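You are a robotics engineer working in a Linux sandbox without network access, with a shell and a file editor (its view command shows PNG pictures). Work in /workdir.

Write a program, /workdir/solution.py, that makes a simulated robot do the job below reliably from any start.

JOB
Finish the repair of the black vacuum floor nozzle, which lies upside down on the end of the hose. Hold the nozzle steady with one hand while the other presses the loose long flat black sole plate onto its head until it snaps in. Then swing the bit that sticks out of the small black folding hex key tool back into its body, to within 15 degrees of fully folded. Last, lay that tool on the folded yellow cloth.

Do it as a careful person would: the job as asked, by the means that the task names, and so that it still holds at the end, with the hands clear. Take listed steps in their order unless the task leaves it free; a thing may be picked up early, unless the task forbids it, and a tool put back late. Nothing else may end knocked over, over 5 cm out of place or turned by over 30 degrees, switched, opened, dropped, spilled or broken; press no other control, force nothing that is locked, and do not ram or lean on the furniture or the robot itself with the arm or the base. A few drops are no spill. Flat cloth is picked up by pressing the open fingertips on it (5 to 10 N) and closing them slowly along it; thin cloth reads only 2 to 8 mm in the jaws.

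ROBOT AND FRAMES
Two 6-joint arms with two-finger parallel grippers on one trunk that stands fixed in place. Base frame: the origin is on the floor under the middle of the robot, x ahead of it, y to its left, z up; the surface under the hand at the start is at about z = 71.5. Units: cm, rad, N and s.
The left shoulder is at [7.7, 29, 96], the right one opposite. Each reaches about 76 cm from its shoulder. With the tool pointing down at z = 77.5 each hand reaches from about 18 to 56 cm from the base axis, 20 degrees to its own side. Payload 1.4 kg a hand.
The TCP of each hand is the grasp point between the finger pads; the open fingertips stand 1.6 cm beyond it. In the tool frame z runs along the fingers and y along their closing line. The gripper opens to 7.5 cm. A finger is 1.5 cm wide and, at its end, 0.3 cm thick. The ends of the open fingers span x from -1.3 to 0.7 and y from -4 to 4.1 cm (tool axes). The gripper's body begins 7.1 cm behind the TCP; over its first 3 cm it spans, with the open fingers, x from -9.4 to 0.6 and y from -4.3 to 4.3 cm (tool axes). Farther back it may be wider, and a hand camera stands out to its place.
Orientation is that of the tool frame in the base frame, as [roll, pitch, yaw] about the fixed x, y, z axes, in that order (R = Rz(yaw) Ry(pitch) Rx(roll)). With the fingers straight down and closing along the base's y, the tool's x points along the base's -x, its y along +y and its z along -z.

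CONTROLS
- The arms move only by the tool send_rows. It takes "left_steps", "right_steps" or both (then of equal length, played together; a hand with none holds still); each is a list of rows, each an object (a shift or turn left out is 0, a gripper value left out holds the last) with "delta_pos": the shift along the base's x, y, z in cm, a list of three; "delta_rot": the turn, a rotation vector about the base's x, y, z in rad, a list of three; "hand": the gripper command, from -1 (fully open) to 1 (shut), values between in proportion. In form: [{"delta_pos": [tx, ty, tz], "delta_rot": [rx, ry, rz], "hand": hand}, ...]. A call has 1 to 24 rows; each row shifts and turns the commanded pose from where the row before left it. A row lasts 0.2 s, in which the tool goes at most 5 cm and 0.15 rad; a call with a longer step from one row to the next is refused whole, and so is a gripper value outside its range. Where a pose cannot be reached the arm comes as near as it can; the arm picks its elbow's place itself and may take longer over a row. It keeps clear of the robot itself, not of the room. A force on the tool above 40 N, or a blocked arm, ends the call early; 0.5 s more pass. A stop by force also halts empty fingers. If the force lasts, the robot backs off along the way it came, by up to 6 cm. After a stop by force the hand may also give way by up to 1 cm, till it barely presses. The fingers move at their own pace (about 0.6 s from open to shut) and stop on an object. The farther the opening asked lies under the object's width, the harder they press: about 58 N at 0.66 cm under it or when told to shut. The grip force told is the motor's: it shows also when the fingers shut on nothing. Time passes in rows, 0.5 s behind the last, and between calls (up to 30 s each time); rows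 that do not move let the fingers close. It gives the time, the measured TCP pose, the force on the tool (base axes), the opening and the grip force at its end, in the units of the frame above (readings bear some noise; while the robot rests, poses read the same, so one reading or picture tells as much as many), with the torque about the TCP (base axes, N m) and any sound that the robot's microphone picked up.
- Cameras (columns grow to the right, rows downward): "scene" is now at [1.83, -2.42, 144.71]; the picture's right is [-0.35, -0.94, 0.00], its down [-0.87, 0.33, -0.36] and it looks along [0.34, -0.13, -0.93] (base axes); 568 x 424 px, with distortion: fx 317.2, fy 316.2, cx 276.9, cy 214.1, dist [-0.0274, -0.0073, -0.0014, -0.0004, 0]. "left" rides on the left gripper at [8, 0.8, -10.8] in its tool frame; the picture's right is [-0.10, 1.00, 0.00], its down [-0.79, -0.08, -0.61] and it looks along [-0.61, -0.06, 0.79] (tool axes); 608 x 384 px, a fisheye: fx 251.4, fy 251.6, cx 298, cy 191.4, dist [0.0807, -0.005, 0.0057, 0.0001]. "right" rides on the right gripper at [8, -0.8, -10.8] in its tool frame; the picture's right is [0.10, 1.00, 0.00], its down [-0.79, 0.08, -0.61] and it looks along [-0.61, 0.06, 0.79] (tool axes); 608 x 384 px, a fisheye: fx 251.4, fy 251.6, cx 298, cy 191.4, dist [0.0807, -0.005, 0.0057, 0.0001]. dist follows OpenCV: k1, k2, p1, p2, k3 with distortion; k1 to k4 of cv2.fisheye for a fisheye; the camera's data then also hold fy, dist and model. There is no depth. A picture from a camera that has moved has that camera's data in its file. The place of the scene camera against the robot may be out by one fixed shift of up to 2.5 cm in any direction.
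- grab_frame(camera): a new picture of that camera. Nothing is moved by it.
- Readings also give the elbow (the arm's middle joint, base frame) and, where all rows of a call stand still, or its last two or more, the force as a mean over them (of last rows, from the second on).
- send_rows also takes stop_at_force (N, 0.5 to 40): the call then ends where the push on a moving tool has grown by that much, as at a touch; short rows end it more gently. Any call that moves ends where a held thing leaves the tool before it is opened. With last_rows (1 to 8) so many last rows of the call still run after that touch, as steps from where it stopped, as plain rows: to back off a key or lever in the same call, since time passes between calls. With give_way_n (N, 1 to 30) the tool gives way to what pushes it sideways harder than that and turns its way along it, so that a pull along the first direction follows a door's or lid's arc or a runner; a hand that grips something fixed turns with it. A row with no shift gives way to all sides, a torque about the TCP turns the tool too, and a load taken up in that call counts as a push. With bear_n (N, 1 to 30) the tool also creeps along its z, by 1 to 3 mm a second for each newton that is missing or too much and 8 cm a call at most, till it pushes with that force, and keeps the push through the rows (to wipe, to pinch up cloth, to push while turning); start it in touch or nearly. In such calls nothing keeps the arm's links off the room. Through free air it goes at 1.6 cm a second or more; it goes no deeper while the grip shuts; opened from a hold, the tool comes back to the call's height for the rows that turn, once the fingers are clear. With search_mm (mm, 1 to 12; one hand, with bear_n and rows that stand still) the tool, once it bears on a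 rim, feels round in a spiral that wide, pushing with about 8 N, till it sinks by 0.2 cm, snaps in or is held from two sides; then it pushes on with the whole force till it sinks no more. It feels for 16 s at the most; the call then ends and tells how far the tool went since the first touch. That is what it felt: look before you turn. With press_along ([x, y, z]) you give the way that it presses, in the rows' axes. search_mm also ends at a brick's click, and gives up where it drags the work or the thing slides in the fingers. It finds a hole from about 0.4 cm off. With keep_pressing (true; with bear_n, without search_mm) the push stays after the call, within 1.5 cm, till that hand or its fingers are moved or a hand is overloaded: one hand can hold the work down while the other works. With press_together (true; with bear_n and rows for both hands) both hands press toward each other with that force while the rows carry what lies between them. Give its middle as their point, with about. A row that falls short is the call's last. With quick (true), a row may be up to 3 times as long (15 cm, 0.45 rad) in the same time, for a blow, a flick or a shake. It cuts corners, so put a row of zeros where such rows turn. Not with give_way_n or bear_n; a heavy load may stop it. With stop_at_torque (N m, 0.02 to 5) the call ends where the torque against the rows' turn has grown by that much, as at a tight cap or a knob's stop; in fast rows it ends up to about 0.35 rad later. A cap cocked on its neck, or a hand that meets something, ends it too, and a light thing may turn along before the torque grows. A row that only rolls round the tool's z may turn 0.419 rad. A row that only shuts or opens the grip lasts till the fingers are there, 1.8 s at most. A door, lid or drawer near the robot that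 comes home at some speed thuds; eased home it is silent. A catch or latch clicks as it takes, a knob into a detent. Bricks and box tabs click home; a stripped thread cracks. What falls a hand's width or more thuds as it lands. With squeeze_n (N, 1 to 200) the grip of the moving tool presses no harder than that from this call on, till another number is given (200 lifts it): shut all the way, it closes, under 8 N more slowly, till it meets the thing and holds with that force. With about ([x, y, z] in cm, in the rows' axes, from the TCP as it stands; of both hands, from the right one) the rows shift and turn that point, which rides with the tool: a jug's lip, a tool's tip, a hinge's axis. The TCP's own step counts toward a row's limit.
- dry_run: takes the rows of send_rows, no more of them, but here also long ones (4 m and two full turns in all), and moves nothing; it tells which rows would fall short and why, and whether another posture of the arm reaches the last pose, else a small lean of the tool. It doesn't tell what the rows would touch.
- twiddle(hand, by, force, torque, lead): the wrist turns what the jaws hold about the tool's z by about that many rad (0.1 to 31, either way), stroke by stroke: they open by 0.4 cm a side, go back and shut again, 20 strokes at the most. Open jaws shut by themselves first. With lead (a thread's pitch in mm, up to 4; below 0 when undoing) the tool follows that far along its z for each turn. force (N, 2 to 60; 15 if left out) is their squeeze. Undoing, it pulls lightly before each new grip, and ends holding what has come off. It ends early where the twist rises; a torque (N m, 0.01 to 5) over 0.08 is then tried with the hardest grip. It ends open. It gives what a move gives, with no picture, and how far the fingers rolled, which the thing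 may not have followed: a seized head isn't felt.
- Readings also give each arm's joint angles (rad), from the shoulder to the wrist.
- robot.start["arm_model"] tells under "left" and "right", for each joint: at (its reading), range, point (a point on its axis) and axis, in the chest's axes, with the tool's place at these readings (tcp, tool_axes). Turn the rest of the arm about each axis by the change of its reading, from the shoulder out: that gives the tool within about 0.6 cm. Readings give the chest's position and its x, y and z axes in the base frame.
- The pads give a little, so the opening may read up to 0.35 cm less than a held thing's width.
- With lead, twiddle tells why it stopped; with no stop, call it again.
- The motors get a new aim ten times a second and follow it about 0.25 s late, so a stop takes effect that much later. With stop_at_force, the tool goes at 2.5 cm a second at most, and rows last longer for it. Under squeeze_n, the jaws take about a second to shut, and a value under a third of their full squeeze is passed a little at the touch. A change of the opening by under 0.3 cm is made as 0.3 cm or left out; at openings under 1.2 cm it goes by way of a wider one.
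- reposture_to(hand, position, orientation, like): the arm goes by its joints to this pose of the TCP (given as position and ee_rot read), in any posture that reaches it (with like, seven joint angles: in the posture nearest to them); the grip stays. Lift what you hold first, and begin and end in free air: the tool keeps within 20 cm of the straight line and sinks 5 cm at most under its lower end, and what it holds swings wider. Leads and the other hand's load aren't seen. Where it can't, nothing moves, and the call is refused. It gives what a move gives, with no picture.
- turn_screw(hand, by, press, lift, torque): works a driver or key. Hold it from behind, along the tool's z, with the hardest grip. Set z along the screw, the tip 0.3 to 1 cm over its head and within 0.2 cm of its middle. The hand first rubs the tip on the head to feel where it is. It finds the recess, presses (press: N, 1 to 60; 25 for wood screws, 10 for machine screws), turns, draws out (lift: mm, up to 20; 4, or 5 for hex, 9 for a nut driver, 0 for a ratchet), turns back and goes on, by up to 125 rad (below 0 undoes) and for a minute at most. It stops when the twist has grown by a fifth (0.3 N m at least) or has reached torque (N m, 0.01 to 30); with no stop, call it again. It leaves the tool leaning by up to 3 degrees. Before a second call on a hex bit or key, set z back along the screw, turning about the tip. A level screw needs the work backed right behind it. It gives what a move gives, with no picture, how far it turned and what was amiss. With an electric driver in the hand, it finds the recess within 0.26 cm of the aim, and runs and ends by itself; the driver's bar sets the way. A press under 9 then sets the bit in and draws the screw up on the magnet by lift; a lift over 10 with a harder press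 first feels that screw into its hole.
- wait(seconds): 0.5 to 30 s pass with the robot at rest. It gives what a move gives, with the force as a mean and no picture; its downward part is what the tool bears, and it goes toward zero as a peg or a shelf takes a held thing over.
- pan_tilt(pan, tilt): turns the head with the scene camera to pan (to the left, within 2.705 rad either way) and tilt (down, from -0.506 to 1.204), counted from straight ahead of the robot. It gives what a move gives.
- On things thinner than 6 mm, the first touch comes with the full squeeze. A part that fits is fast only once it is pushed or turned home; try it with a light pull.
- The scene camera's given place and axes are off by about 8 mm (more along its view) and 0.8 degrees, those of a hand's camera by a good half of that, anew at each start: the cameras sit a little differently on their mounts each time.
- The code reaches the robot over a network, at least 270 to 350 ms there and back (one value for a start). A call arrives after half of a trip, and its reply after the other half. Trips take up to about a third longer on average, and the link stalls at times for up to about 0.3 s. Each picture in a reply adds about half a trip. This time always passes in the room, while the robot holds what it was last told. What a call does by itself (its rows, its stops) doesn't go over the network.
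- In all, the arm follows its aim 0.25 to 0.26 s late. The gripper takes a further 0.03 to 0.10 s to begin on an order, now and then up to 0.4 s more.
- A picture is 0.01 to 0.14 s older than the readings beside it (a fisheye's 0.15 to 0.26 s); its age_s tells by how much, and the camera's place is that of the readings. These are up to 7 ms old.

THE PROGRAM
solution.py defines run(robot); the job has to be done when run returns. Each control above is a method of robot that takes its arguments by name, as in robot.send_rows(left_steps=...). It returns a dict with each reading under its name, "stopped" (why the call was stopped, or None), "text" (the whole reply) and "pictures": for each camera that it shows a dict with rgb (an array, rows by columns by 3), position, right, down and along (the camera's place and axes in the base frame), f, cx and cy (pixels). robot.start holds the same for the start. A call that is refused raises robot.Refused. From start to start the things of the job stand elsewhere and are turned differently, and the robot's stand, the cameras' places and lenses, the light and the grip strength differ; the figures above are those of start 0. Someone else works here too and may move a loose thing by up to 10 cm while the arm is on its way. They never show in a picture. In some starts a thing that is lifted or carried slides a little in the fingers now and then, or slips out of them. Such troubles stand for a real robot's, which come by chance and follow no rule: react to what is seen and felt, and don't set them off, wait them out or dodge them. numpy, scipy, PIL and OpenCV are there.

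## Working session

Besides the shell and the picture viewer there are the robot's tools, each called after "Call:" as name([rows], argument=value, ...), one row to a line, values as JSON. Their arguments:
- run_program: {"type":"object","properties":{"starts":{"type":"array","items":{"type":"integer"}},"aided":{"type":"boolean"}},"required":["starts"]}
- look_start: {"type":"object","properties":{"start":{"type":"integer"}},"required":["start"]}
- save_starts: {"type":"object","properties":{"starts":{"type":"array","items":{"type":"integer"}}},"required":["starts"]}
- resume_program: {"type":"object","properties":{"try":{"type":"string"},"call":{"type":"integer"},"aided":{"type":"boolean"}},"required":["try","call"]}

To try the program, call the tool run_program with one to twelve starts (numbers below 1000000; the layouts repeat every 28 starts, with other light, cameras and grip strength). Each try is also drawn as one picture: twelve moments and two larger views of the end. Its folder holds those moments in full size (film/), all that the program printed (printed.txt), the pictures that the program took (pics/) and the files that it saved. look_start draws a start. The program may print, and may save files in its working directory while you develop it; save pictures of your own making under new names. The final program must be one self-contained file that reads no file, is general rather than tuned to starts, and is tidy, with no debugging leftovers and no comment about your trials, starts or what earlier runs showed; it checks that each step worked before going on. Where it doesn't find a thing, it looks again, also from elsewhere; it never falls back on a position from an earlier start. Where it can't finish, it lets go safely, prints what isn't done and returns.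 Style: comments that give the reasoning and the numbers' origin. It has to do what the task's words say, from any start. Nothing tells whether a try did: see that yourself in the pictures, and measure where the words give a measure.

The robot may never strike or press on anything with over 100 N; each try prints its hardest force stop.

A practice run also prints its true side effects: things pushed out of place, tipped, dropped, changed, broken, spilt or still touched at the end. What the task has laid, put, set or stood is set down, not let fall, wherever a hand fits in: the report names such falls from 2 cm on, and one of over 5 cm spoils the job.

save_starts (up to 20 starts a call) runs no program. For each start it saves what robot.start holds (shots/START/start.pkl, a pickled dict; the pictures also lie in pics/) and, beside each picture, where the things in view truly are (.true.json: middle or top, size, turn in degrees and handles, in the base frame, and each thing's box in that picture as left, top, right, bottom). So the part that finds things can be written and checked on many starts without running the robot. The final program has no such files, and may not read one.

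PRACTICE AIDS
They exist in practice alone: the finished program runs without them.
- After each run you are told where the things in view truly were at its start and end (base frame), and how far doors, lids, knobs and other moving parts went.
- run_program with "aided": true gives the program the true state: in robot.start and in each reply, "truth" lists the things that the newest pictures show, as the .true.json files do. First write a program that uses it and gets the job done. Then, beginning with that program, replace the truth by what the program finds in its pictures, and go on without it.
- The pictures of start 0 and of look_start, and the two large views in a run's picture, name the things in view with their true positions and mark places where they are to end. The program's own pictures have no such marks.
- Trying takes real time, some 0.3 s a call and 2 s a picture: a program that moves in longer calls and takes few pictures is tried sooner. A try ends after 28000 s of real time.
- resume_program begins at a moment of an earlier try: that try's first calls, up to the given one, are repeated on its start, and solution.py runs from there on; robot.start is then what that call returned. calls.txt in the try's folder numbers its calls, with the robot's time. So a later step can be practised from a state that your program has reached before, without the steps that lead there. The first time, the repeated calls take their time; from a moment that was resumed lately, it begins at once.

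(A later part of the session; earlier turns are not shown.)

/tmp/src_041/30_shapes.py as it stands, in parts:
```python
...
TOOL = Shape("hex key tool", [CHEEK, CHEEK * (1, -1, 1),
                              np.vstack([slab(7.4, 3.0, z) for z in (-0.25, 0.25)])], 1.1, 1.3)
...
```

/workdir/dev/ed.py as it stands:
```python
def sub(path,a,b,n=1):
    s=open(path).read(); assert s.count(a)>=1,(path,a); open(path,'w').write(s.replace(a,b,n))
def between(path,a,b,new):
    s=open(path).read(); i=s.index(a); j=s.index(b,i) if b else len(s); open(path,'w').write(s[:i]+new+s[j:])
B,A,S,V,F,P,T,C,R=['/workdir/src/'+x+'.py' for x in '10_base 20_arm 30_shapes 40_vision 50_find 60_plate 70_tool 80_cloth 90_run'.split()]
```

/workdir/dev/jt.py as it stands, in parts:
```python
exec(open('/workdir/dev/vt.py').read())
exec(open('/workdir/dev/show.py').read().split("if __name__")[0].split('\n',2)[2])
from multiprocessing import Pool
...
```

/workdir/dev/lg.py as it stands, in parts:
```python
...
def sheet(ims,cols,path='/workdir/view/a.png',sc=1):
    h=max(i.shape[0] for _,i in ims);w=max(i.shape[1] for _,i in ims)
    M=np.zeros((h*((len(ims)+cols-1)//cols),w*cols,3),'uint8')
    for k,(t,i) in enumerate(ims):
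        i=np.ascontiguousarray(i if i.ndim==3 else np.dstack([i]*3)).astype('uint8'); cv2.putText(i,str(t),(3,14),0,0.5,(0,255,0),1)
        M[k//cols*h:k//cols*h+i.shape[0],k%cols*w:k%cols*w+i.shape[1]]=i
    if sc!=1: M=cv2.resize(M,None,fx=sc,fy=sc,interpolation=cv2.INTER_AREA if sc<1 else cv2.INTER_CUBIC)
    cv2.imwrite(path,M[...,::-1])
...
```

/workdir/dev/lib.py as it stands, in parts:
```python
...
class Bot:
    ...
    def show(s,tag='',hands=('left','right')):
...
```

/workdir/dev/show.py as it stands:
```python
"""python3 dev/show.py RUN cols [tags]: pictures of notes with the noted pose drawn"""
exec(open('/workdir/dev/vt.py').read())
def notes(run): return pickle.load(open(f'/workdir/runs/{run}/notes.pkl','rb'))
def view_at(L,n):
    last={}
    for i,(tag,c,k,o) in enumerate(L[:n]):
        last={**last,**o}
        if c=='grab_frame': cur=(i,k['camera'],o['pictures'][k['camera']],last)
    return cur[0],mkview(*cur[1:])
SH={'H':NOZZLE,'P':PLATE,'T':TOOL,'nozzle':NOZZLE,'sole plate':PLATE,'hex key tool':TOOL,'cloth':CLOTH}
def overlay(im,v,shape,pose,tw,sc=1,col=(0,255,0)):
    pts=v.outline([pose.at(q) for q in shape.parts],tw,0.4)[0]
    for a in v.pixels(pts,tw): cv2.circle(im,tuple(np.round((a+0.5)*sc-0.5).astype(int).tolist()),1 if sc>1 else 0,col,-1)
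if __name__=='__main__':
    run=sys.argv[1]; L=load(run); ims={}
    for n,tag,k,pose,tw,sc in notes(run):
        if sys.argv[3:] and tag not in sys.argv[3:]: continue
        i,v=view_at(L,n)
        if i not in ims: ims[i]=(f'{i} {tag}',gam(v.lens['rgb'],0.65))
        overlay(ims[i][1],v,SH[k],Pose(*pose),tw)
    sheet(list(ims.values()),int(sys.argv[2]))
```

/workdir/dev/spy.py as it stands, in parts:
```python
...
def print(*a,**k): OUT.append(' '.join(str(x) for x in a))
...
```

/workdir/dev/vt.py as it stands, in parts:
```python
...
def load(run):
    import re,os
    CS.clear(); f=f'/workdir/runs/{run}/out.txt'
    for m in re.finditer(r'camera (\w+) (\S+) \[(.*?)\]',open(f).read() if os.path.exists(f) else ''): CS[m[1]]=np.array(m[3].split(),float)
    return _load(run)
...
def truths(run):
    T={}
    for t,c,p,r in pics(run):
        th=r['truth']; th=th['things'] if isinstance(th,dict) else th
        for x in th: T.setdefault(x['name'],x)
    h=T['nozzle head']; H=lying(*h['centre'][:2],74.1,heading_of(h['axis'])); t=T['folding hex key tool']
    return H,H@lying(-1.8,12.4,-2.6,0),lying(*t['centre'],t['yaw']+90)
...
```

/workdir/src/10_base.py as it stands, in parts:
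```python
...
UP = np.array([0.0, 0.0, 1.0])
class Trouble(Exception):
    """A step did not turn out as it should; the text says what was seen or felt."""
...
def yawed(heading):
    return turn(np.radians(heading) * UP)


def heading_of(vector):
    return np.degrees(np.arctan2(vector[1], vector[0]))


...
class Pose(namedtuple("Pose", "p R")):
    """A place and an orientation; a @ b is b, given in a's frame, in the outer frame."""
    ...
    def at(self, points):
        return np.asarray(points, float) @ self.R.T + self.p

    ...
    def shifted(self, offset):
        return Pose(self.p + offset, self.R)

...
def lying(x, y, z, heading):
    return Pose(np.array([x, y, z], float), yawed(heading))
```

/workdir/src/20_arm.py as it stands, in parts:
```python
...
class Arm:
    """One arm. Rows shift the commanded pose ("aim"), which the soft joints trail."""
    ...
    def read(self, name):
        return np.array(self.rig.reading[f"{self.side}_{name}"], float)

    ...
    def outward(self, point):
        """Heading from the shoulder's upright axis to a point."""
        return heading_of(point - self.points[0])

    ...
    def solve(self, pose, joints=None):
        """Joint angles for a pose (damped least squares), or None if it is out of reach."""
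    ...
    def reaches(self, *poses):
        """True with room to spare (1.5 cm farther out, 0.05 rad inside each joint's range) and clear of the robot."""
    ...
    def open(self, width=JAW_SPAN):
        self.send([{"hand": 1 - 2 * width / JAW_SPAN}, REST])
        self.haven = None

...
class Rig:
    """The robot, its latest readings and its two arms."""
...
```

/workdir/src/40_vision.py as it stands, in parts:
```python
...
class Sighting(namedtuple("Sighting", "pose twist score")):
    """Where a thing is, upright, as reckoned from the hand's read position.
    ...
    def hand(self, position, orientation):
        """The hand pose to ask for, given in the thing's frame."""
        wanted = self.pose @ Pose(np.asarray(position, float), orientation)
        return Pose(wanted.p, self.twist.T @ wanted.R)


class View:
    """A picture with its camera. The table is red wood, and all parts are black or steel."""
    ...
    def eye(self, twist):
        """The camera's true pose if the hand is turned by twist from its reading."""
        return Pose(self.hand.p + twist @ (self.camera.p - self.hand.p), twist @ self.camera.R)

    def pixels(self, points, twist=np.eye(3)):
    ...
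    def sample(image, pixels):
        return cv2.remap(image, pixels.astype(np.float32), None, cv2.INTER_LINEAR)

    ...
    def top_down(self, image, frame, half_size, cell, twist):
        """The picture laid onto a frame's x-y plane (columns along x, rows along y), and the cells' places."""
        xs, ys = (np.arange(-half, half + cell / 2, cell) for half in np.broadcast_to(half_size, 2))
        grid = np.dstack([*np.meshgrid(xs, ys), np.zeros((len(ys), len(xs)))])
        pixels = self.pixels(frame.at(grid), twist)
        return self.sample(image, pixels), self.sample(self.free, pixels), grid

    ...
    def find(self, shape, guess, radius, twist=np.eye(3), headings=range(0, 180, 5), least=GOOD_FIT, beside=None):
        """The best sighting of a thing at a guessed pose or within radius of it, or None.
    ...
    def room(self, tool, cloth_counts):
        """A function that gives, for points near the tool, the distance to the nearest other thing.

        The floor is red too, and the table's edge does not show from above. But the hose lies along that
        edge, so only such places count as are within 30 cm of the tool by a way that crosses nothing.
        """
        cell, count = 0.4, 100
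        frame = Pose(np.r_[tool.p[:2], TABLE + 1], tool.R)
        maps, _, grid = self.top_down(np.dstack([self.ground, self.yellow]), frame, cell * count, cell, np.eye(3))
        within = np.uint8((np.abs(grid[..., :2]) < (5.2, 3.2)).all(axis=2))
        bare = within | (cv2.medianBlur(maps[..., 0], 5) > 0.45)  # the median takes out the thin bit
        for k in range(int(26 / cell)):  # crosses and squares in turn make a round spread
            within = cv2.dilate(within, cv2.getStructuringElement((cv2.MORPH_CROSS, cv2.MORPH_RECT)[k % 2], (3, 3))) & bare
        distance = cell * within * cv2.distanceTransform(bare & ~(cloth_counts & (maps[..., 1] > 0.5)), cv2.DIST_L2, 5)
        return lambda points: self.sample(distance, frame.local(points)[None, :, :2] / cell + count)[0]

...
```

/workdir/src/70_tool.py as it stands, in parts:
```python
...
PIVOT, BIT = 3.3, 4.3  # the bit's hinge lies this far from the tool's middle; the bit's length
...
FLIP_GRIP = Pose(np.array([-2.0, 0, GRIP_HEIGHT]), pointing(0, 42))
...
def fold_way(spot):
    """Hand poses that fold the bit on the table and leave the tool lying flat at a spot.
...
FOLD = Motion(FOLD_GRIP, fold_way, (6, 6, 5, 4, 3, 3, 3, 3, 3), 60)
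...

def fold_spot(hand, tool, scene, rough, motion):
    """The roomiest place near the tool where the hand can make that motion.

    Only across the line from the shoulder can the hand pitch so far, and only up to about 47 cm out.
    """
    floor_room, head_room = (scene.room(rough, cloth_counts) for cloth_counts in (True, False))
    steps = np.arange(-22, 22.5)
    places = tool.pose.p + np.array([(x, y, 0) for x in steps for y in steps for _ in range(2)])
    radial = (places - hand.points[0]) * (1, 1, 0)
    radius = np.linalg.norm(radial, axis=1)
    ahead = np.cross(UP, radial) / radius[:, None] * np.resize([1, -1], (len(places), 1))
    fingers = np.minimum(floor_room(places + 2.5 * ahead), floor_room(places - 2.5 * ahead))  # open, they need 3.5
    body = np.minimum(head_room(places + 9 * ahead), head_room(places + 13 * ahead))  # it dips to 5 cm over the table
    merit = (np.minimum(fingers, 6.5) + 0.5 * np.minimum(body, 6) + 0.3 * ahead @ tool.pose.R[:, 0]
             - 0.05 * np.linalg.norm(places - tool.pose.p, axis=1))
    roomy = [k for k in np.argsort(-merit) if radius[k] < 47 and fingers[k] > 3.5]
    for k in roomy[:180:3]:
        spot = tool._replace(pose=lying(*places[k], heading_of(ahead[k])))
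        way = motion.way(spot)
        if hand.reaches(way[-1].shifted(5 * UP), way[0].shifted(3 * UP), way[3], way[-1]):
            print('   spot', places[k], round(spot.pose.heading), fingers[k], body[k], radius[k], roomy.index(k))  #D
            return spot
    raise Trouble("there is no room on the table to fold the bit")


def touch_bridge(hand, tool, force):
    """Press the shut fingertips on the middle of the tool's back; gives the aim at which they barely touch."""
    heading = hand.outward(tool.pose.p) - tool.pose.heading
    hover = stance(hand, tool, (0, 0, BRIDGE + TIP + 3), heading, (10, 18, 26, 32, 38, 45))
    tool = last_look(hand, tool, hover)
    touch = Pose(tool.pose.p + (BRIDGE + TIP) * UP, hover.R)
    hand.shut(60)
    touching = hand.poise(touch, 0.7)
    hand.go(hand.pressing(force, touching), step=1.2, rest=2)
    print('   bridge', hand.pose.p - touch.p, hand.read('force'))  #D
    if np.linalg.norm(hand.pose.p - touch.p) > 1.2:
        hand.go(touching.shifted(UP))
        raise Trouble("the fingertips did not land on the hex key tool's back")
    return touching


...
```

View /workdir/view/a.png

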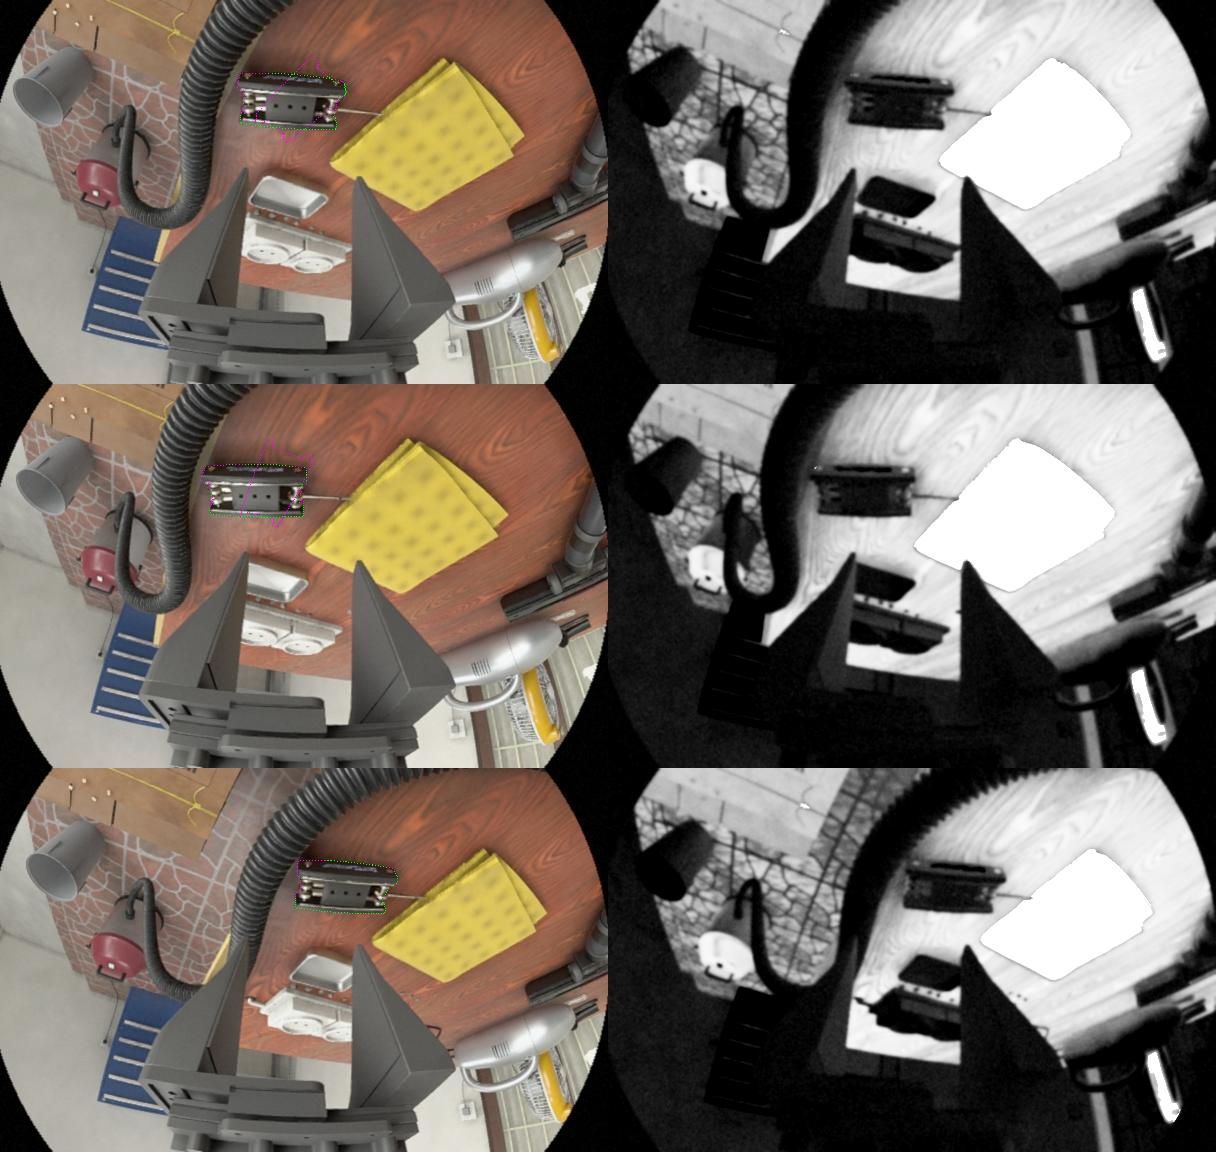

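View /workdir/view/b.png

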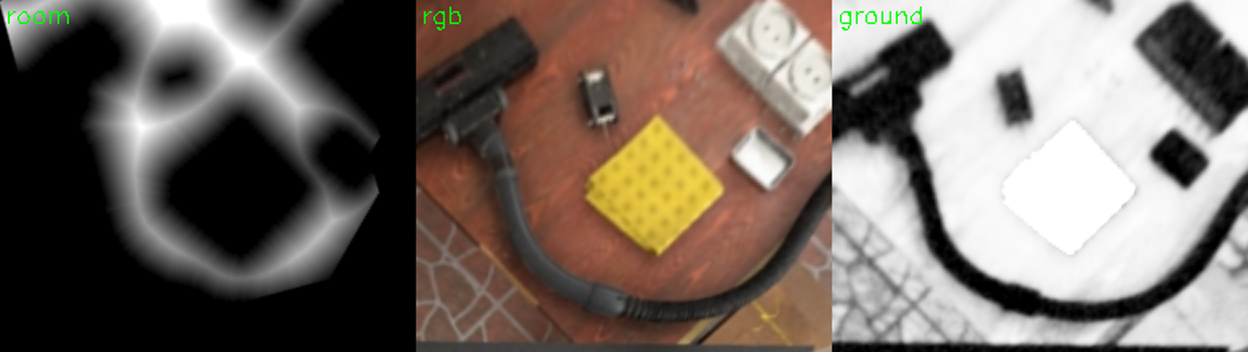

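```bash
cd /workdir && grep -h "spot" runs/04[01]*/out.txt runs/058*/out.txt | awk '{print}' | cut -c1-110; cat > dev/spot.py <<'E'
exec(open('/workdir/dev/vt.py').read())
exec(open('/workdir/dev/show.py').read().split("if __name__")[0].split('\n',2)[2])
def setup(run):
    L=load(run); N=notes(run)
    class R: start=L[0][3]
    rig=Rig(R)
    n,tag,k,pose,tw,sc=next(x for x in N if x[1]=='scene' and x[2]=='hex key tool')
    i,v=view_at(L,n); f=v.find(TOOL,Pose(*pose),5)
    shift=pose[0]-f.pose.p
    j=next(j for j in range(n,len(L)) if L[j][0].startswith('scan<fold_bit') and L[j][1]=='grab_frame')
    scene=View(L[j][3]['pictures']['scene'],shift)
    t=next(x for x in N if x[1]=='tool')
    return rig,scene,Pose(*pose),Sighting(Pose(*t[3]),t[4],1)
def roompic(scene,rough,marks=()):
    room=scene.room(rough,True)
    xs,ys=np.meshgrid(np.arange(20,75,0.25),np.arange(-55,10,0.25),indexing='ij')
    R=np.vstack([room(np.c_[x,y,np.full(x.size,72.5)]) for x,y in zip(xs,ys)])
    px=scene.pixels(np.dstack([xs,ys,np.full(xs.shape,72.5)]))
    im=scene.sample(scene.rgb,px); im[...,2]=np.where(R>3.5,255,im[...,2]); im[...,1]=np.where(R>5,200,im[...,1])
    im[abs(np.hypot(xs-SH0[0],ys-SH0[1])-47)<0.13]=255
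    for m in marks: im[np.hypot(xs-m[0],ys-m[1])<0.7]=(255,0,0)
    return im[::-1,::-1]
SH0=(7.7,-29)
if __name__=='__main__':
    ims=[]
    for run in sys.argv[1:]:
        rig,scene,rough,tool=setup(run); SH0=rig.right.points[0]; print(SH0)
        ims.append((run,roompic(scene,rough)))
    sheet(ims,3,sc=1.6)
E
python3 dev/spot.py 058_start4010 058_start4001 058_start4006 058_start4022 058_start4003 058_start4020
```

```text
   spot [47.3  -7.94 73.81] -62 6.077073669433593 14.45753596574068 46.80322719724091 0
   spot [47.13 -7.34 73.5 ] -61 6.372674560546875 13.951106572151184 46.944023082311226 0
   spot [ 49.37 -14.83  72.7 ] -71 3.9375 13.660921970009804 45.94130004795883 9
   spot [ 47.31 -12.25  72.72] -67 4.500000000000001 15.997911012172699 44.95305265006567 3
   spot [46.99 -9.37 72.41] -63 6.2427034541964534 14.932519245147708 45.89005609268511 3
   spot [46.34 -8.98 72.49] -62 5.700957855582238 14.898081159591676 45.491426379986684 6
   spot [ 47.21 -11.77  72.67] -66 4.218914794921876 16.40001984834671 45.070451897623244 6
   spot [ 48.65 -11.51  72.74] -67 5.3500000000000005 16.741473245620725 46.489942049547075 0
   spot [ 49.29 -11.92  73.32] -67 5.253179359436036 16.19397051334381 46.90310669247989 0
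   spot [ 49.21 -17.04  72.88] -73 6.533130896091461 9.638700404018165 45.09393866314753 6
   spot [ 45.16 -10.07  72.36] -63 5.441105556488037 15.861531066894532 43.91620059817674 15
   spot [ 47.86 -10.9   72.33] -65 6.169962167739868 15.69311923980713 46.00595348964468 3
   spot [ 49.27 -13.82  72.7 ] -70 4.5875 14.813218593597412 46.19975534334766 3
   spot [ 49.17 -12.59  72.73] -68 5.425 16.18494267463684 46.55499532859599 0
   spot [ 47.33 -11.92  72.54] -66 4.2250000000000005 15.645786499977111 45.092802996254186 6
   spot [ 48.97 -12.19  72.51] -67 5.132544738054275 15.872384452819825 46.502366799733096 0
   spot [ 47.03 -12.12  72.56] -66 3.9875 15.652479362487796 44.74279741854538 6
   spot [47.42 -9.84 73.01] -64 6.038604736328125 15.30032958984375 46.0794145466398 3
   spot [ 47.94 -11.48  73.22] -66 4.762500000000001 16.16203453540802 45.84207504544266 3
   spot [ 47.87 -11.5   72.9 ] -66 4.762500000000001 16.208529338240623 45.770844207503174 3
   spot [46.36 -8.99 72.42] -62 6.05 15.801008605957032 45.49133516216938 3
   spot [45.72 -5.75 72.6 ] -59 5.846769577264786 14.940133786201478 46.5601793733865 0
   spot [ 46.17 -12.01  72.76] -66 3.717752385139465 15.380695602297783 44.02117148219423 12
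   spot [ 49.09 -12.2   72.66] 112 5.291975292563439 0.0 46.630390360886004 12
   spot [ 49.85 -13.23  72.64] 111 6.293993258476259 0.0 46.95743876998777 21
   spot [47.72 -8.85 72.48] -63 6.700000000000001 15.47763671875 46.767528316603425 0
   spot [ 49.13 -12.2   72.13] -68 5.667267990112305 15.993580508232117 46.65290561680151 0
   spot [ 49.81 -13.58  72.29] -69 5.249961853027344 14.87428550720215 46.779595983622244 0
   spot [ 49.62 -12.69  72.31] -68 5.891589355468751 16.05521273612976 46.923423542291 0
   spot [ 35.97 -40.56  73.33] 71 3.881744718551636 11.80899395942688 31.770079877807284 15
   spot [ 46.58 -11.43  72.2 ] -65 4.758914470672607 15.526414543390274 44.61170373587034 21
   spot [45.23 -9.88 72.32] -63 4.884845781326295 15.937948608398438 44.07584386671632 15
   spot [46.25 -8.33 73.72] -62 5.575465784221888 14.994420766830444 45.71365455996666 3
   spot [47.24 -8.88 73.37] -63 5.91094970703125 15.026417541503907 46.330889655849525 3
   spot [ 49.11 -16.47  73.17] -73 7.067652228474617 10.463682556152344 45.18936702256236 6
   spot [ 49.1  -16.36  72.81] -72 7.148823535442352 10.568798828125 45.215524913426975 0
   spot [ 48.5  -12.87  72.71] -68 4.5625 14.847928285598755 45.82757289347553 3
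   spot [ 47.8  -12.34  72.68] -67 4.4750000000000005 15.365137004852295 45.3837008354221 3
[  6.   -30.01  91.91]
[  5.99 -29.99  91.9 ]
[  6.   -29.99  91.89]
[  5.99 -30.    91.9 ]
[  6.   -29.99  91.93]
[  5.99 -30.    91.91]
```

View /workdir/view/a.png

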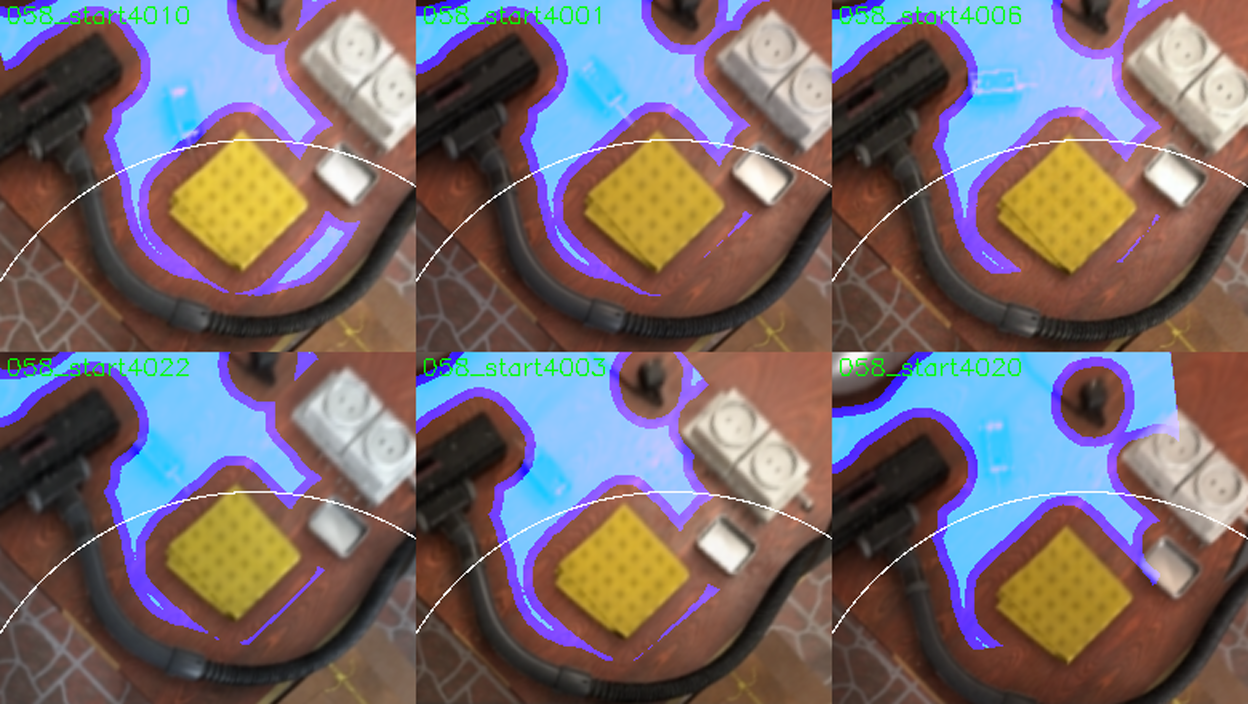

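```bash
cd /workdir && cat > /tmp/t1.py <<'E'
import sys
sys.argv=['x']
exec(open('/workdir/dev/spot.py').read().split("if __name__")[0])
rig,scene,rough,tool=setup('058_start4010'); h=rig.right
print(h.limits, deg(tool.twist))
L=load('058_start4010')
for i in range(106,114): print(i,L[i][0],L[i][1],L[i][3]['text'][:150].replace('\n',' '))
def ok(pose,m=1.5):
    j=h.solve(pose.shifted(m*yawed(h.outward(pose.p))[:,0]))
    if j is None: return 'x'
    d=np.abs(j[:,None]-h.limits)
    if d.min()<0.05: return str(d.min(1).argmin())
    return '.' if h.solve(pose) is not None else 'y'
for z in (72.6,73.3):
  for off in (-30,-20,-10,0,10,20,30):
    row=[]
    for r in range(40,56,2):
        out=22
        p=h.points[0]+r*yawed(out)[:,0]
        spot=Sighting(lying(p[0],p[1],z,out-90+off),np.eye(3),1)
        w=fold_way(spot)
        row.append(''.join(ok(q) for q in (w[-1].shifted(5*UP),w[0].shifted(3*UP),w[3],w[-1])))
    print(z,off,row)
E
python3 /tmp/t1.py
```

```text
Traceback (most recent call last):
  File "/tmp/t1.py", line 3, in <module>
    exec(open('/workdir/dev/spot.py').read().split("if __name__")[0])
    ~~~~^^^^^^^^^^^^^^^^^^^^^^^^^^^^^^^^^^^^^^^^^^^^^^^^^^^^^^^^^^^^^
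  File "<string>", line 2
    exec(open('/workdir/dev/show.py').read().split("
                                                   ^
SyntaxError: unterminated string literal (detected at line 2)
```

```bash
cd /workdir && python3 - <<'E'
s=open('dev/show.py').read(); a,b=s.split("if __name__",1)
open('dev/vn.py','w').write(a)
s=open('dev/spot.py').read().split('\n',2)[2]; a,b=s.split("if __name__",1)
open('dev/sp.py','w').write("exec(open('/workdir/dev/vn.py').read())\n"+a)
open('dev/spot.py','w').write("exec(open('/workdir/dev/sp.py').read())\nif __name__"+b)
E
sed -i "s#exec(open('/workdir/dev/spot.py').*#exec(open('/workdir/dev/sp.py').read())#" /tmp/t1.py; python3 /tmp/t1.py
```

```text
[[-2.58  3.02]
 [-1.54  2.06]
 [ 0.03  3.05]
 [-1.54  1.54]
 [ 0.03  3.11]
 [-2.06  2.06]] [-1.33 -0.56  0.12]
106 look_at_tool<fold_bit grab_frame taken
107 may_follow<reaches dry_run every row is in reach
108 may_follow<reaches dry_run every row is in reach
109 may_follow<reaches dry_run every row is in reach
110 may_follow<reaches dry_run every row is in reach
111 may_follow<reaches dry_run every row is in reach
112 travel<last_look send_rows t: 171.0 left_position: [28.21, 42.07, 95.89] left_ee_rot: [-3.138, 0.0, -2.798] left_force: [1.7, 0.5, 0.7] left_mean force: [1.36, 0.09, 0.22] left_
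113 last_look<grasp_tool grab_frame taken
72.6 -30 ['x..x', 'x..x', 'x..x', 'x..x', 'x..x', 'x..x', 'x..x', 'x..x']
72.6 -20 ['x..x', 'x..x', 'x..x', 'x..x', 'x..x', 'x..x', 'x..x', 'x..x']
72.6 -10 ['....', '....', '....', '....', '....', 'x..x', 'xxxx', 'xxxx']
72.6 0 ['....', '....', '....', '.3..', '.xx.', '.xx.', 'xxxx', 'xxxx']
72.6 10 ['.3..', '.xx.', '.xx.', '.xx.', '.xx.', '.xx.', '.xx.', 'xxxx']
72.6 20 ['.xx.', '.xx.', '.xx.', '.xx.', '.xx.', '.xx.', '.xx.', '.xx.']
72.6 30 ['.xx.', '.xx.', '.xx.', '.xx.', '.xx.', '.xx.', '.xx.', '.xx.']
73.3 -30 ['x..x', 'x..x', 'x..x', 'x..x', 'x..x', 'x..x', 'x..x', 'x..x']
73.3 -20 ['x..x', 'x..x', 'x..x', 'x..x', 'x..x', 'x..x', 'x..x', 'x..x']
73.3 -10 ['....', '....', '....', '....', '....', 'x..x', 'xxxx', 'xxxx']
73.3 0 ['....', '....', '....', '.3..', '.xx.', '.xx.', 'xxxx', 'xxxx']
73.3 10 ['.3..', '.xx.', '.xx.', '.xx.', '.xx.', '.xx.', '.xx.', 'xxxx']
73.3 20 ['.xx.', '.xx.', '.xx.', '.xx.', '.xx.', '.xx.', '.xx.', '.xx.']
73.3 30 ['.xx.', '.xx.', '.xx.', '.xx.', '.xx.', '.xx.', '.xx.', '.xx.']
```

```bash
cd /workdir && cat > /tmp/t1.py <<'E'
import sys
exec(open('/workdir/dev/sp.py').read())
rig,scene,rough,tool=setup('058_start4010'); h=rig.right
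def ok(pose,m=1.5):
    j=h.solve(pose.shifted(m*yawed(h.outward(pose.p))[:,0]))
    if j is None: return 'x'
    d=np.abs(j[:,None]-h.limits)
    if d.min()<0.05: return str(d.min(1).argmin())
    return '.' if h.solve(pose) is not None else 'y'
for way in (fold_way,flip_way):
 for sgn in (-1,1):
  print(way.__name__,sgn, list(range(40,54,2)))
  for off in (-18,-15,-12,-9,-6,-3,0,3):
    row=[]
    for r in range(40,54,2):
        out=22
        p=h.points[0]+r*yawed(out)[:,0]
        spot=Sighting(lying(p[0],p[1],72.6,out+sgn*(90-off)),np.eye(3),1)
        w=way(spot)
        row.append(''.join(ok(q) for q in (w[-1].shifted(5*UP),w[0].shifted(3*UP),w[3],w[-1],spot.hand(*FLIP_GRIP) if way is flip_way else w[6])))
    print('  ',off,row)
E
python3 /tmp/t1.py
```

```text
fold_way -1 [40, 42, 44, 46, 48, 50, 52]
   -18 ['x..x.', 'x..x.', 'x..x.', 'x..x.', 'x..5.', 'x..x.', 'x..x.']
   -15 ['5..5.', '5..5.', '5..5.', '.....', 'x....', 'x..x.', 'x..x.']
   -12 ['.....', '.....', '.....', '.....', '.....', 'x..x.', 'x..x.']
   -9 ['.....', '.....', '.....', '.....', '.....', 'x..x.', 'xxxx.']
   -6 ['.....', '.....', '.....', '.....', '.....', 'xxx..', 'xxxx.']
   -3 ['.....', '.....', '.....', '.....', '.3...', '.xx..', 'xxxxx']
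   0 ['.....', '.....', '.....', '.3...', '.xx..', '.xx..', 'xxxxx']
   3 ['.....', '.....', '.3...', '.xx..', '.xx..', '.xx..', 'xxxxx']
fold_way 1 [40, 42, 44, 46, 48, 50, 52]
   -18 ['x..x.', 'x..x.', 'x..x.', 'x..x.', 'x..5.', 'x..x.', 'x..x.']
   -15 ['5..5.', '5..5.', '5..5.', '.....', 'x....', 'x..x.', 'xx.x.']
   -12 ['.....', '.....', '.....', '.....', '.....', 'x..x.', 'x.2x.']
   -9 ['.....', '.....', '.....', '.....', '.....', 'xx.x.', 'xxxx.']
   -6 ['.....', '.....', '.....', '.....', '.....', 'xxx..', 'xxxx.']
   -3 ['.....', '.....', '.....', '.....', '.x...', '.xx..', 'xxxxx']
   0 ['.....', '.....', '.....', '.3...', '.xx..', '.xx..', 'xxxxx']
   3 ['.....', '.....', '.3...', '.xx..', '.xx..', '.xx..', 'xxxxx']
flip_way -1 [40, 42, 44, 46, 48, 50, 52]
   -18 ['....x', '....x', '....x', '....x', '....x', '....x', '....x']
   -15 ['....x', '....x', '....x', '....x', '....x', '....x', '....x']
   -12 ['....x', '....x', '....x', '....x', '....x', '....x', '....x']
   -9 ['....x', '....5', '....5', '....5', '....x', '....x', '.3x.x']
   -6 ['.....', '.....', '.....', '.....', '.....', '..x.x', 'xxx.x']
   -3 ['.....', '.....', '.....', '.....', '.....', '.xx.x', 'xxxxx']
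   0 ['.....', '.....', '.....', '.....', '.3x..', '.xx.x', 'xxxxx']
   3 ['.....', '.....', '.....', '.3x..', '.xx..', '.xx..', 'xxxxx']
flip_way 1 [40, 42, 44, 46, 48, 50, 52]
   -18 ['....x', '....x', '....x', '....x', '....x', '....x', '....x']
   -15 ['....x', '....x', '....x', '....x', '....x', '....x', '.x..x']
   -12 ['....x', '....x', '....x', '....x', '....x', '....x', '.xx.x']
   -9 ['....x', '....5', '....5', '....5', '....x', '.x..x', '.yx.x']
   -6 ['.....', '.....', '.....', '.....', '.....', '.xx.x', 'xxx.x']
   -3 ['.....', '.....', '.....', '.....', '.....', '.xx.x', 'xxxxx']
   0 ['.....', '.....', '.....', '.....', '.xx..', '.xx.x', 'xxxxx']
   3 ['.....', '.....', '.....', '.3x..', '.xx..', '.xx..', 'xxxxx']
```

```bash
cd /workdir && nproc && python3 - <<'E'
exec(open('dev/ed.py').read())
between(T,'def fold_spot','def touch_bridge','''def fold_spot(hand, tool, scene, rough, motion):
    """The roomiest place near the tool where the hand can make that motion.

    The hand can pitch so far only up to 49 cm from its shoulder, and heading 94 to 98 degrees off the line from there.
    """
    floor_room, head_room = (scene.room(rough, cloth_counts) for cloth_counts in (True, False))
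    steps = np.arange(-22, 22.5)
    x, y, off = (values.ravel() for values in np.meshgrid(steps, steps, (94, 98, -94, -98)))
    places = tool.pose.p + np.c_[x, y, 0 * x]
    radial = (places - hand.points[0]).T
    headings = heading_of(radial) + off
    ahead = np.c_[np.cos(np.radians(headings)), np.sin(np.radians(headings)), 0 * x]
    fingers = np.minimum(floor_room(places + 2.5 * ahead), floor_room(places - 2.5 * ahead))  # open, they need 3.5
    body = np.minimum(head_room(places + 9 * ahead), head_room(places + 13 * ahead))  # it dips to 5 cm over the table
    tip = floor_room(places + (PIVOT + BIT) * ahead)
    merit = (np.minimum(fingers, 6.5) + 0.5 * np.minimum(body, 6) + 0.3 * np.minimum(tip, 2)
             + 0.3 * ahead @ tool.pose.R[:, 0] - 0.05 * np.hypot(x, y))
    roomy = [k for k in np.argsort(-merit) if np.hypot(*radial[:2, k]) < 49 and fingers[k] > 3.5]
    for k in roomy[:360:3]:
        spot = tool._replace(pose=lying(*places[k], headings[k]))
        way = motion.way(spot)
        if hand.reaches(spot.hand(*motion.grip).shifted(5 * UP), way[0].shifted(3 * UP), way[3], way[-1]):
            print('   spot', places[k], round(spot.pose.heading), off[k], np.array([fingers[k], body[k], tip[k], np.hypot(*radial[:2, k])]), roomy.index(k))  #D
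            return spot
    raise Trouble("there is no room on the table to fold the bit")


''')
E
cat > /tmp/t2.py <<'E'
import sys,time
exec(open('/workdir/dev/sp.py').read())
Arm.may_follow=lambda s,p: True
ims=[]
for d in sorted(glob.glob('/workdir/runs/058*')+glob.glob('/workdir/runs/041*')):
    run=d.split('/')[-1]
    rig,scene,rough,tool=setup(run); SH0=rig.right.points[0]; t=time.time(); print(run,end='')
    s=fold_spot(rig.right,tool,scene,rough,FOLD)
    ims.append((run,roompic(scene,rough,[s.pose.p,s.pose.at((7.6,0,0))])))
sheet(ims,4,sc=1.2)
E
python3 /tmp/t2.py
```

```text
2
041_start15   spot [ 50.16 -11.07  72.36] -75 -98 [ 7.92 15.23  5.72 48.02] 18
041_start20   spot [ 51.69 -13.54  72.29] -78 -98 [ 6.63 13.41  3.88 48.56] 0
041_start2013   spot [ 51.27 -12.82  72.7 ] -73 -94 [ 6.19 15.41  4.3  48.42] 0
041_start25   spot [ 51.33 -12.92  72.54] -73 -94 [ 6.15 14.59  4.03 48.42] 0
041_start3001   spot [ 51.42 -11.84  73.01] -76 -98 [ 7.12 11.93  4.45 48.93] 0
041_start3002   spot [ 51.94 -13.48  73.22] -74 -94 [ 6.63 14.92  4.37 48.82] 0
041_start3003   spot [ 50.36 -10.99  72.42] -71 -94 [ 7.11 13.02  4.98 48.25] 3
041_start3004   spot [47.72 -5.75 72.6 ] -64 -94 [ 6.69 13.74  2.09 48.28] 0
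058_start4001   spot [ 51.17 -13.01  72.76] -77 -98 [ 6.23 16.33  3.77 48.27] 3
058_start4003   spot [ 50.72 -10.85  72.48] -71 -94 [ 6.63 13.43  4.78 48.64] 0
058_start4006   spot [ 52.14 -14.03  72.29] -75 -94 [ 6.54 14.18  4.17 48.82] 0
058_start4010   spot [ 50.97 -12.56  73.33] -77 -98 [ 6.16 15.96  4.02 48.24] 3
058_start4013   spot [ 49.09 -10.78  72.21] -74 -98 [ 6.63 15.04  4.52 47.17] 15
058_start4017   spot [49.25 -9.33 73.72] -68 -94 [ 6.7  13.94  5.01 47.94] 6
058_start4020   spot [ 52.11 -16.47  73.17] -82 -98 [ 7.44  9.39  6.31 48.06] 9
058_start4022   spot [ 51.5  -12.87  72.71] -73 -94 [ 6.42 14.52  4.22 48.62] 0
```

View /workdir/view/a.png

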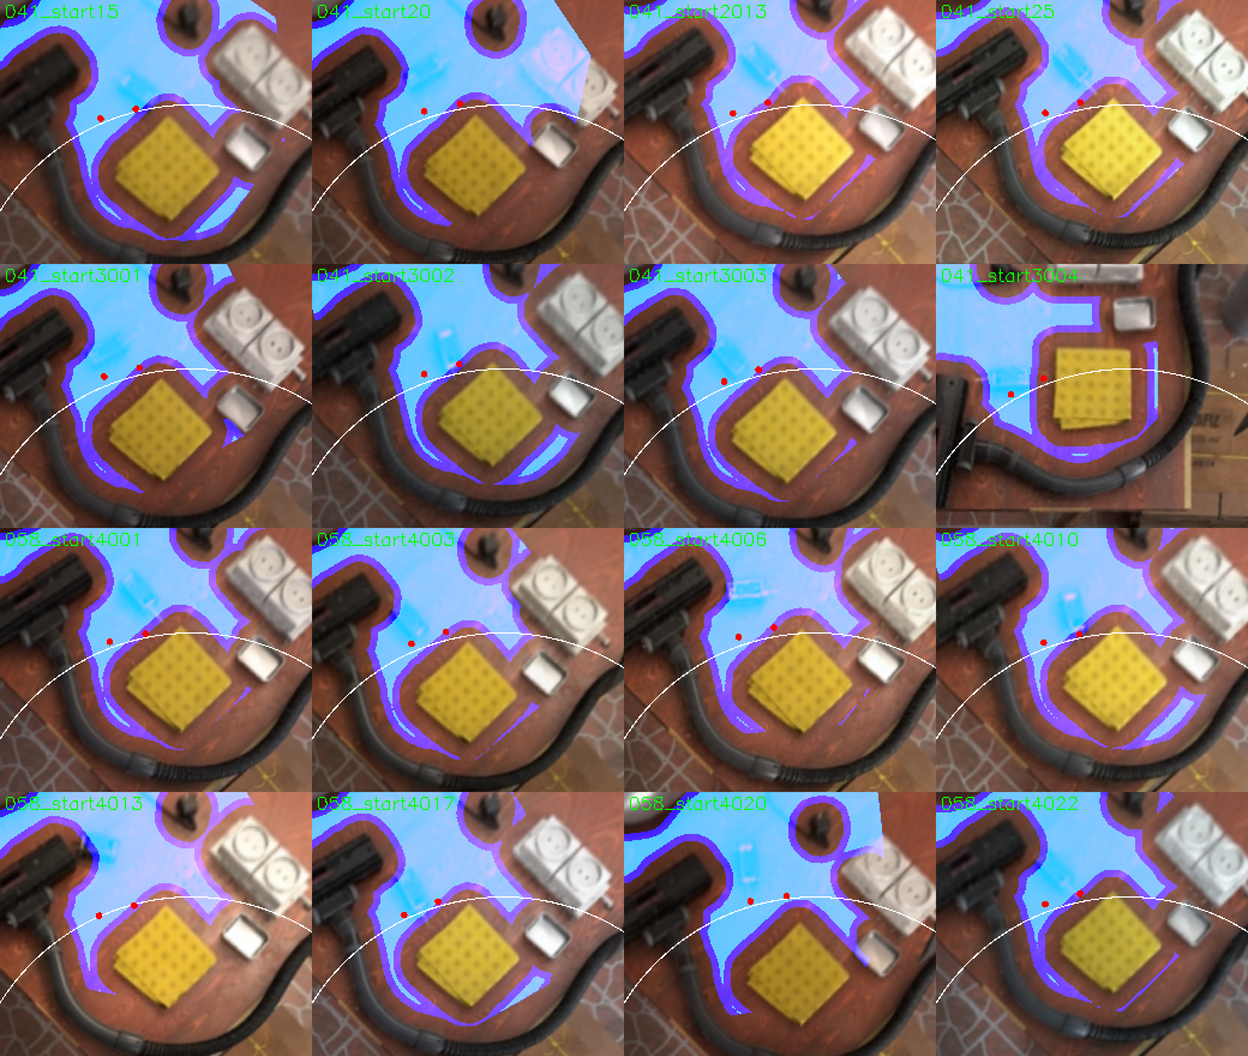

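```bash
cd /workdir && python3 - <<'E'
exec(open('dev/ed.py').read())
sub(T,'''    merit = (np.minimum(fingers, 6.5) + 0.5 * np.minimum(body, 6) + 0.3 * np.minimum(tip, 2)
             + 0.3 * ahead @ tool.pose.R[:, 0] - 0.05 * np.hypot(x, y))
    roomy = [k for k in np.argsort(-merit) if np.hypot(*radial[:2, k]) < 49 and fingers[k] > 3.5]
''','''    radius = np.hypot(*radial[:2])
    merit = (np.minimum(fingers, 5.5) + 0.5 * np.minimum(body, 6) + 0.3 * np.minimum(tip, 2)
             + 0.3 * ahead @ tool.pose.R[:, 0] - 0.05 * np.hypot(x, y) - 0.2 * np.maximum(radius - 45, 0))
    roomy = [k for k in np.argsort(-merit) if radius[k] < 49 and fingers[k] > 3.5]
''',1)
sub(T,"np.hypot(*radial[:2, k])]), roomy","radius[k]]), roomy",1)
E
cat > /tmp/t3.py <<'E'
exec(open('/workdir/dev/sp.py').read())
ims=[]
for run in ('041_start20','058_start4020','058_start4013','041_start3004','041_start15'):
    rig,v,rough,tool=setup(run)
    r,g,b=v.rgb.transpose(2,0,1); w=v.wood_colour; print(w)
    ch=(r-g)/(r+g+20)/((w[0]-w[1])/(w[0]+w[1]+20))
    c=lambda a:a[100:300,180:480]
    ims+=[(run,c(v.rgb)),('ground',c(255*(v.ground>0.45))),('chroma',c(np.dstack([255*(ch>0.3),255*(ch>0.4),255*(ch>0.5)])))]
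sheet(ims,3,sc=1.3)
E
python3 /tmp/t3.py
```

```text
[101.67  66.2   50.82]
[103.2   66.02  50.4 ]
[125.06  77.52  57.05]
[110.78  72.6   56.25]
[99.5  66.39 52.05]
```

View /workdir/view/a.png

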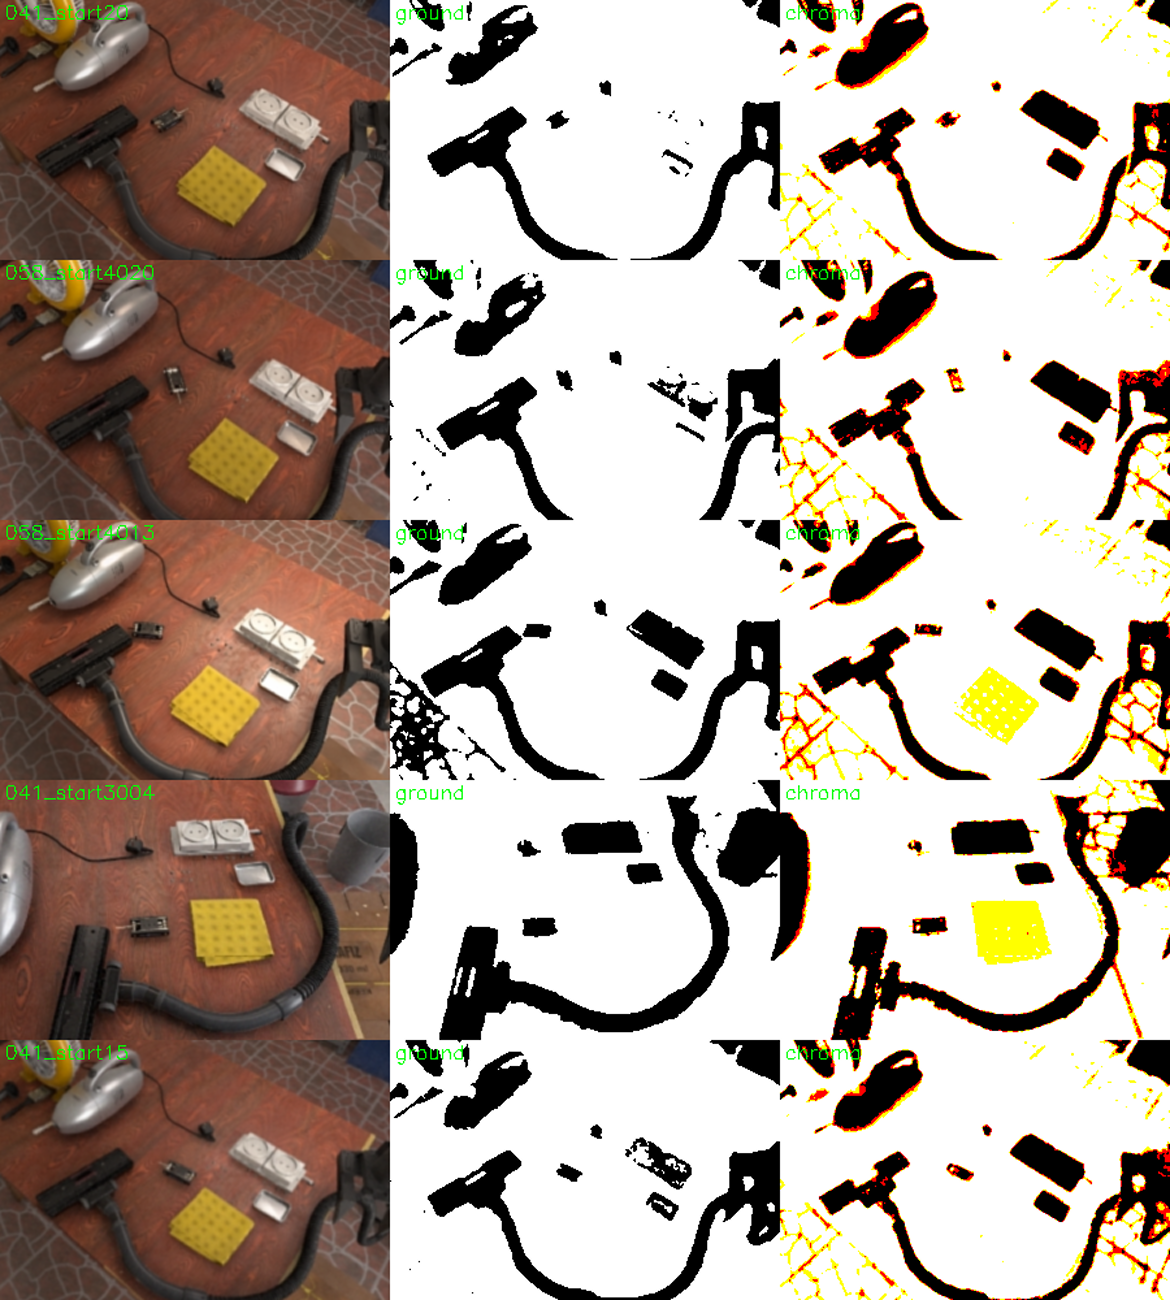

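```bash
cd /workdir && python3 - <<'E'
exec(open('dev/ed.py').read())
sub(V,'''        maps, _, grid = self.top_down(np.dstack([self.ground, self.yellow]), frame, cell * count, cell, np.eye(3))
''','''        # In a warm light white things are reddish too, but by under 0.3 of the wood's share.
        redness = (1 - self.rgb[..., 1] / (self.rgb[..., 0] + 1)) / (1 - self.wood_colour[1] / self.wood_colour[0])
        ground = np.maximum(self.wood * (redness > 0.4), self.yellow)
        maps, _, grid = self.top_down(np.dstack([ground, self.yellow]), frame, cell * count, cell, np.eye(3))
''',1)
E
python3 /tmp/t2.py
cat > dev/mkset.py <<'E'
exec(open('/workdir/dev/vn.py').read())
D=[]
for d in sorted(glob.glob('/workdir/runs/0[3-9]*')):
    run=d.split('/')[-1]
    try: L=load(run)
    except Exception: continue
    if int(run[:3]) in range(42,58): CS['right']=np.array([-0.87,0.14,-0.03])
    if 'right' not in CS: continue
    last={}; T=None
    for i,(tag,c,k,o) in enumerate(L):
        last={**last,**o}
        if 'truth' in o and tru(o,'folding hex key tool'): T=tru(o,'folding hex key tool'); 
        if 'truth' in o and tru(o,'fold-out cross-head bit'): Bt=tru(o,'fold-out cross-head bit')['now']
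        if c=='grab_frame' and T and tag.startswith('look_at_tool'):
            D.append(dict(run=run,i=i,tag=tag,pic=o['pictures']['right'],r={x:last[x] for x in ('right_position','right_ee_rot','right_width')},cs=CS['right'].copy(),T=T,bit=Bt))
print(len(D)); pickle.dump(D,open('/workdir/dev/toolset.pkl','wb'))
E
python3 dev/mkset.py
```

```text
041_start15   spot [ 47.16 -11.07  72.36] -69 -94 [ 5.98 15.28  4.18 45.28] 0
041_start20   spot [46.69 -9.54 72.29] -71 -98 [ 5.77 15.61  3.86 45.54] 0
041_start2013   spot [ 50.27 -12.82  72.7 ] -73 -94 [ 5.48 14.96  3.56 47.49] 0
041_start25   spot [ 51.33 -13.92  72.54] -74 -94 [ 5.51 13.55  3.21 48.08] 0
041_start3001   spot [46.42 -8.84 73.01] -70 -98 [ 5.5  15.77  3.71 45.64] 0
041_start3002   spot [ 49.94 -12.48  73.22] -72 -94 [ 5.7  15.72  3.96 47.3 ] 0
041_start3003   spot [46.36 -8.99 72.42] -66 -94 [ 5.62 15.98  4.06 45.49] 0
041_start3004   spot [45.72 -5.75 72.6 ] -63 -94 [ 5.67 14.86  2.18 46.56] 0
058_start4001   spot [ 51.17 -14.01  72.76] -79 -98 [ 5.51 14.13  2.99 47.92] 3
058_start4003   spot [46.72 -7.85 72.48] -65 -94 [ 5.72 15.26  4.33 46.35] 0
058_start4006   spot [ 49.14 -12.03  72.29] -71 -94 [ 5.72 15.76  3.86 46.73] 0
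058_start4010   spot [ 49.97 -12.56  73.33] -72 -94 [ 5.64 15.87  3.82 47.3 ] 0
058_start4013   spot [47.09 -9.78 72.21] -68 -94 [ 5.98 15.4   4.42 45.78] 0
058_start4017   spot [47.25 -8.33 73.72] -66 -94 [ 5.9  14.86  4.51 46.6 ] 0
058_start4020   spot [ 49.11 -17.47  73.17] -78 -94 [ 5.88  8.47  3.6  44.9 ] 0
058_start4022   spot [ 50.5  -12.87  72.71] -73 -94 [ 5.6  14.53  3.44 47.69] 0
215
```

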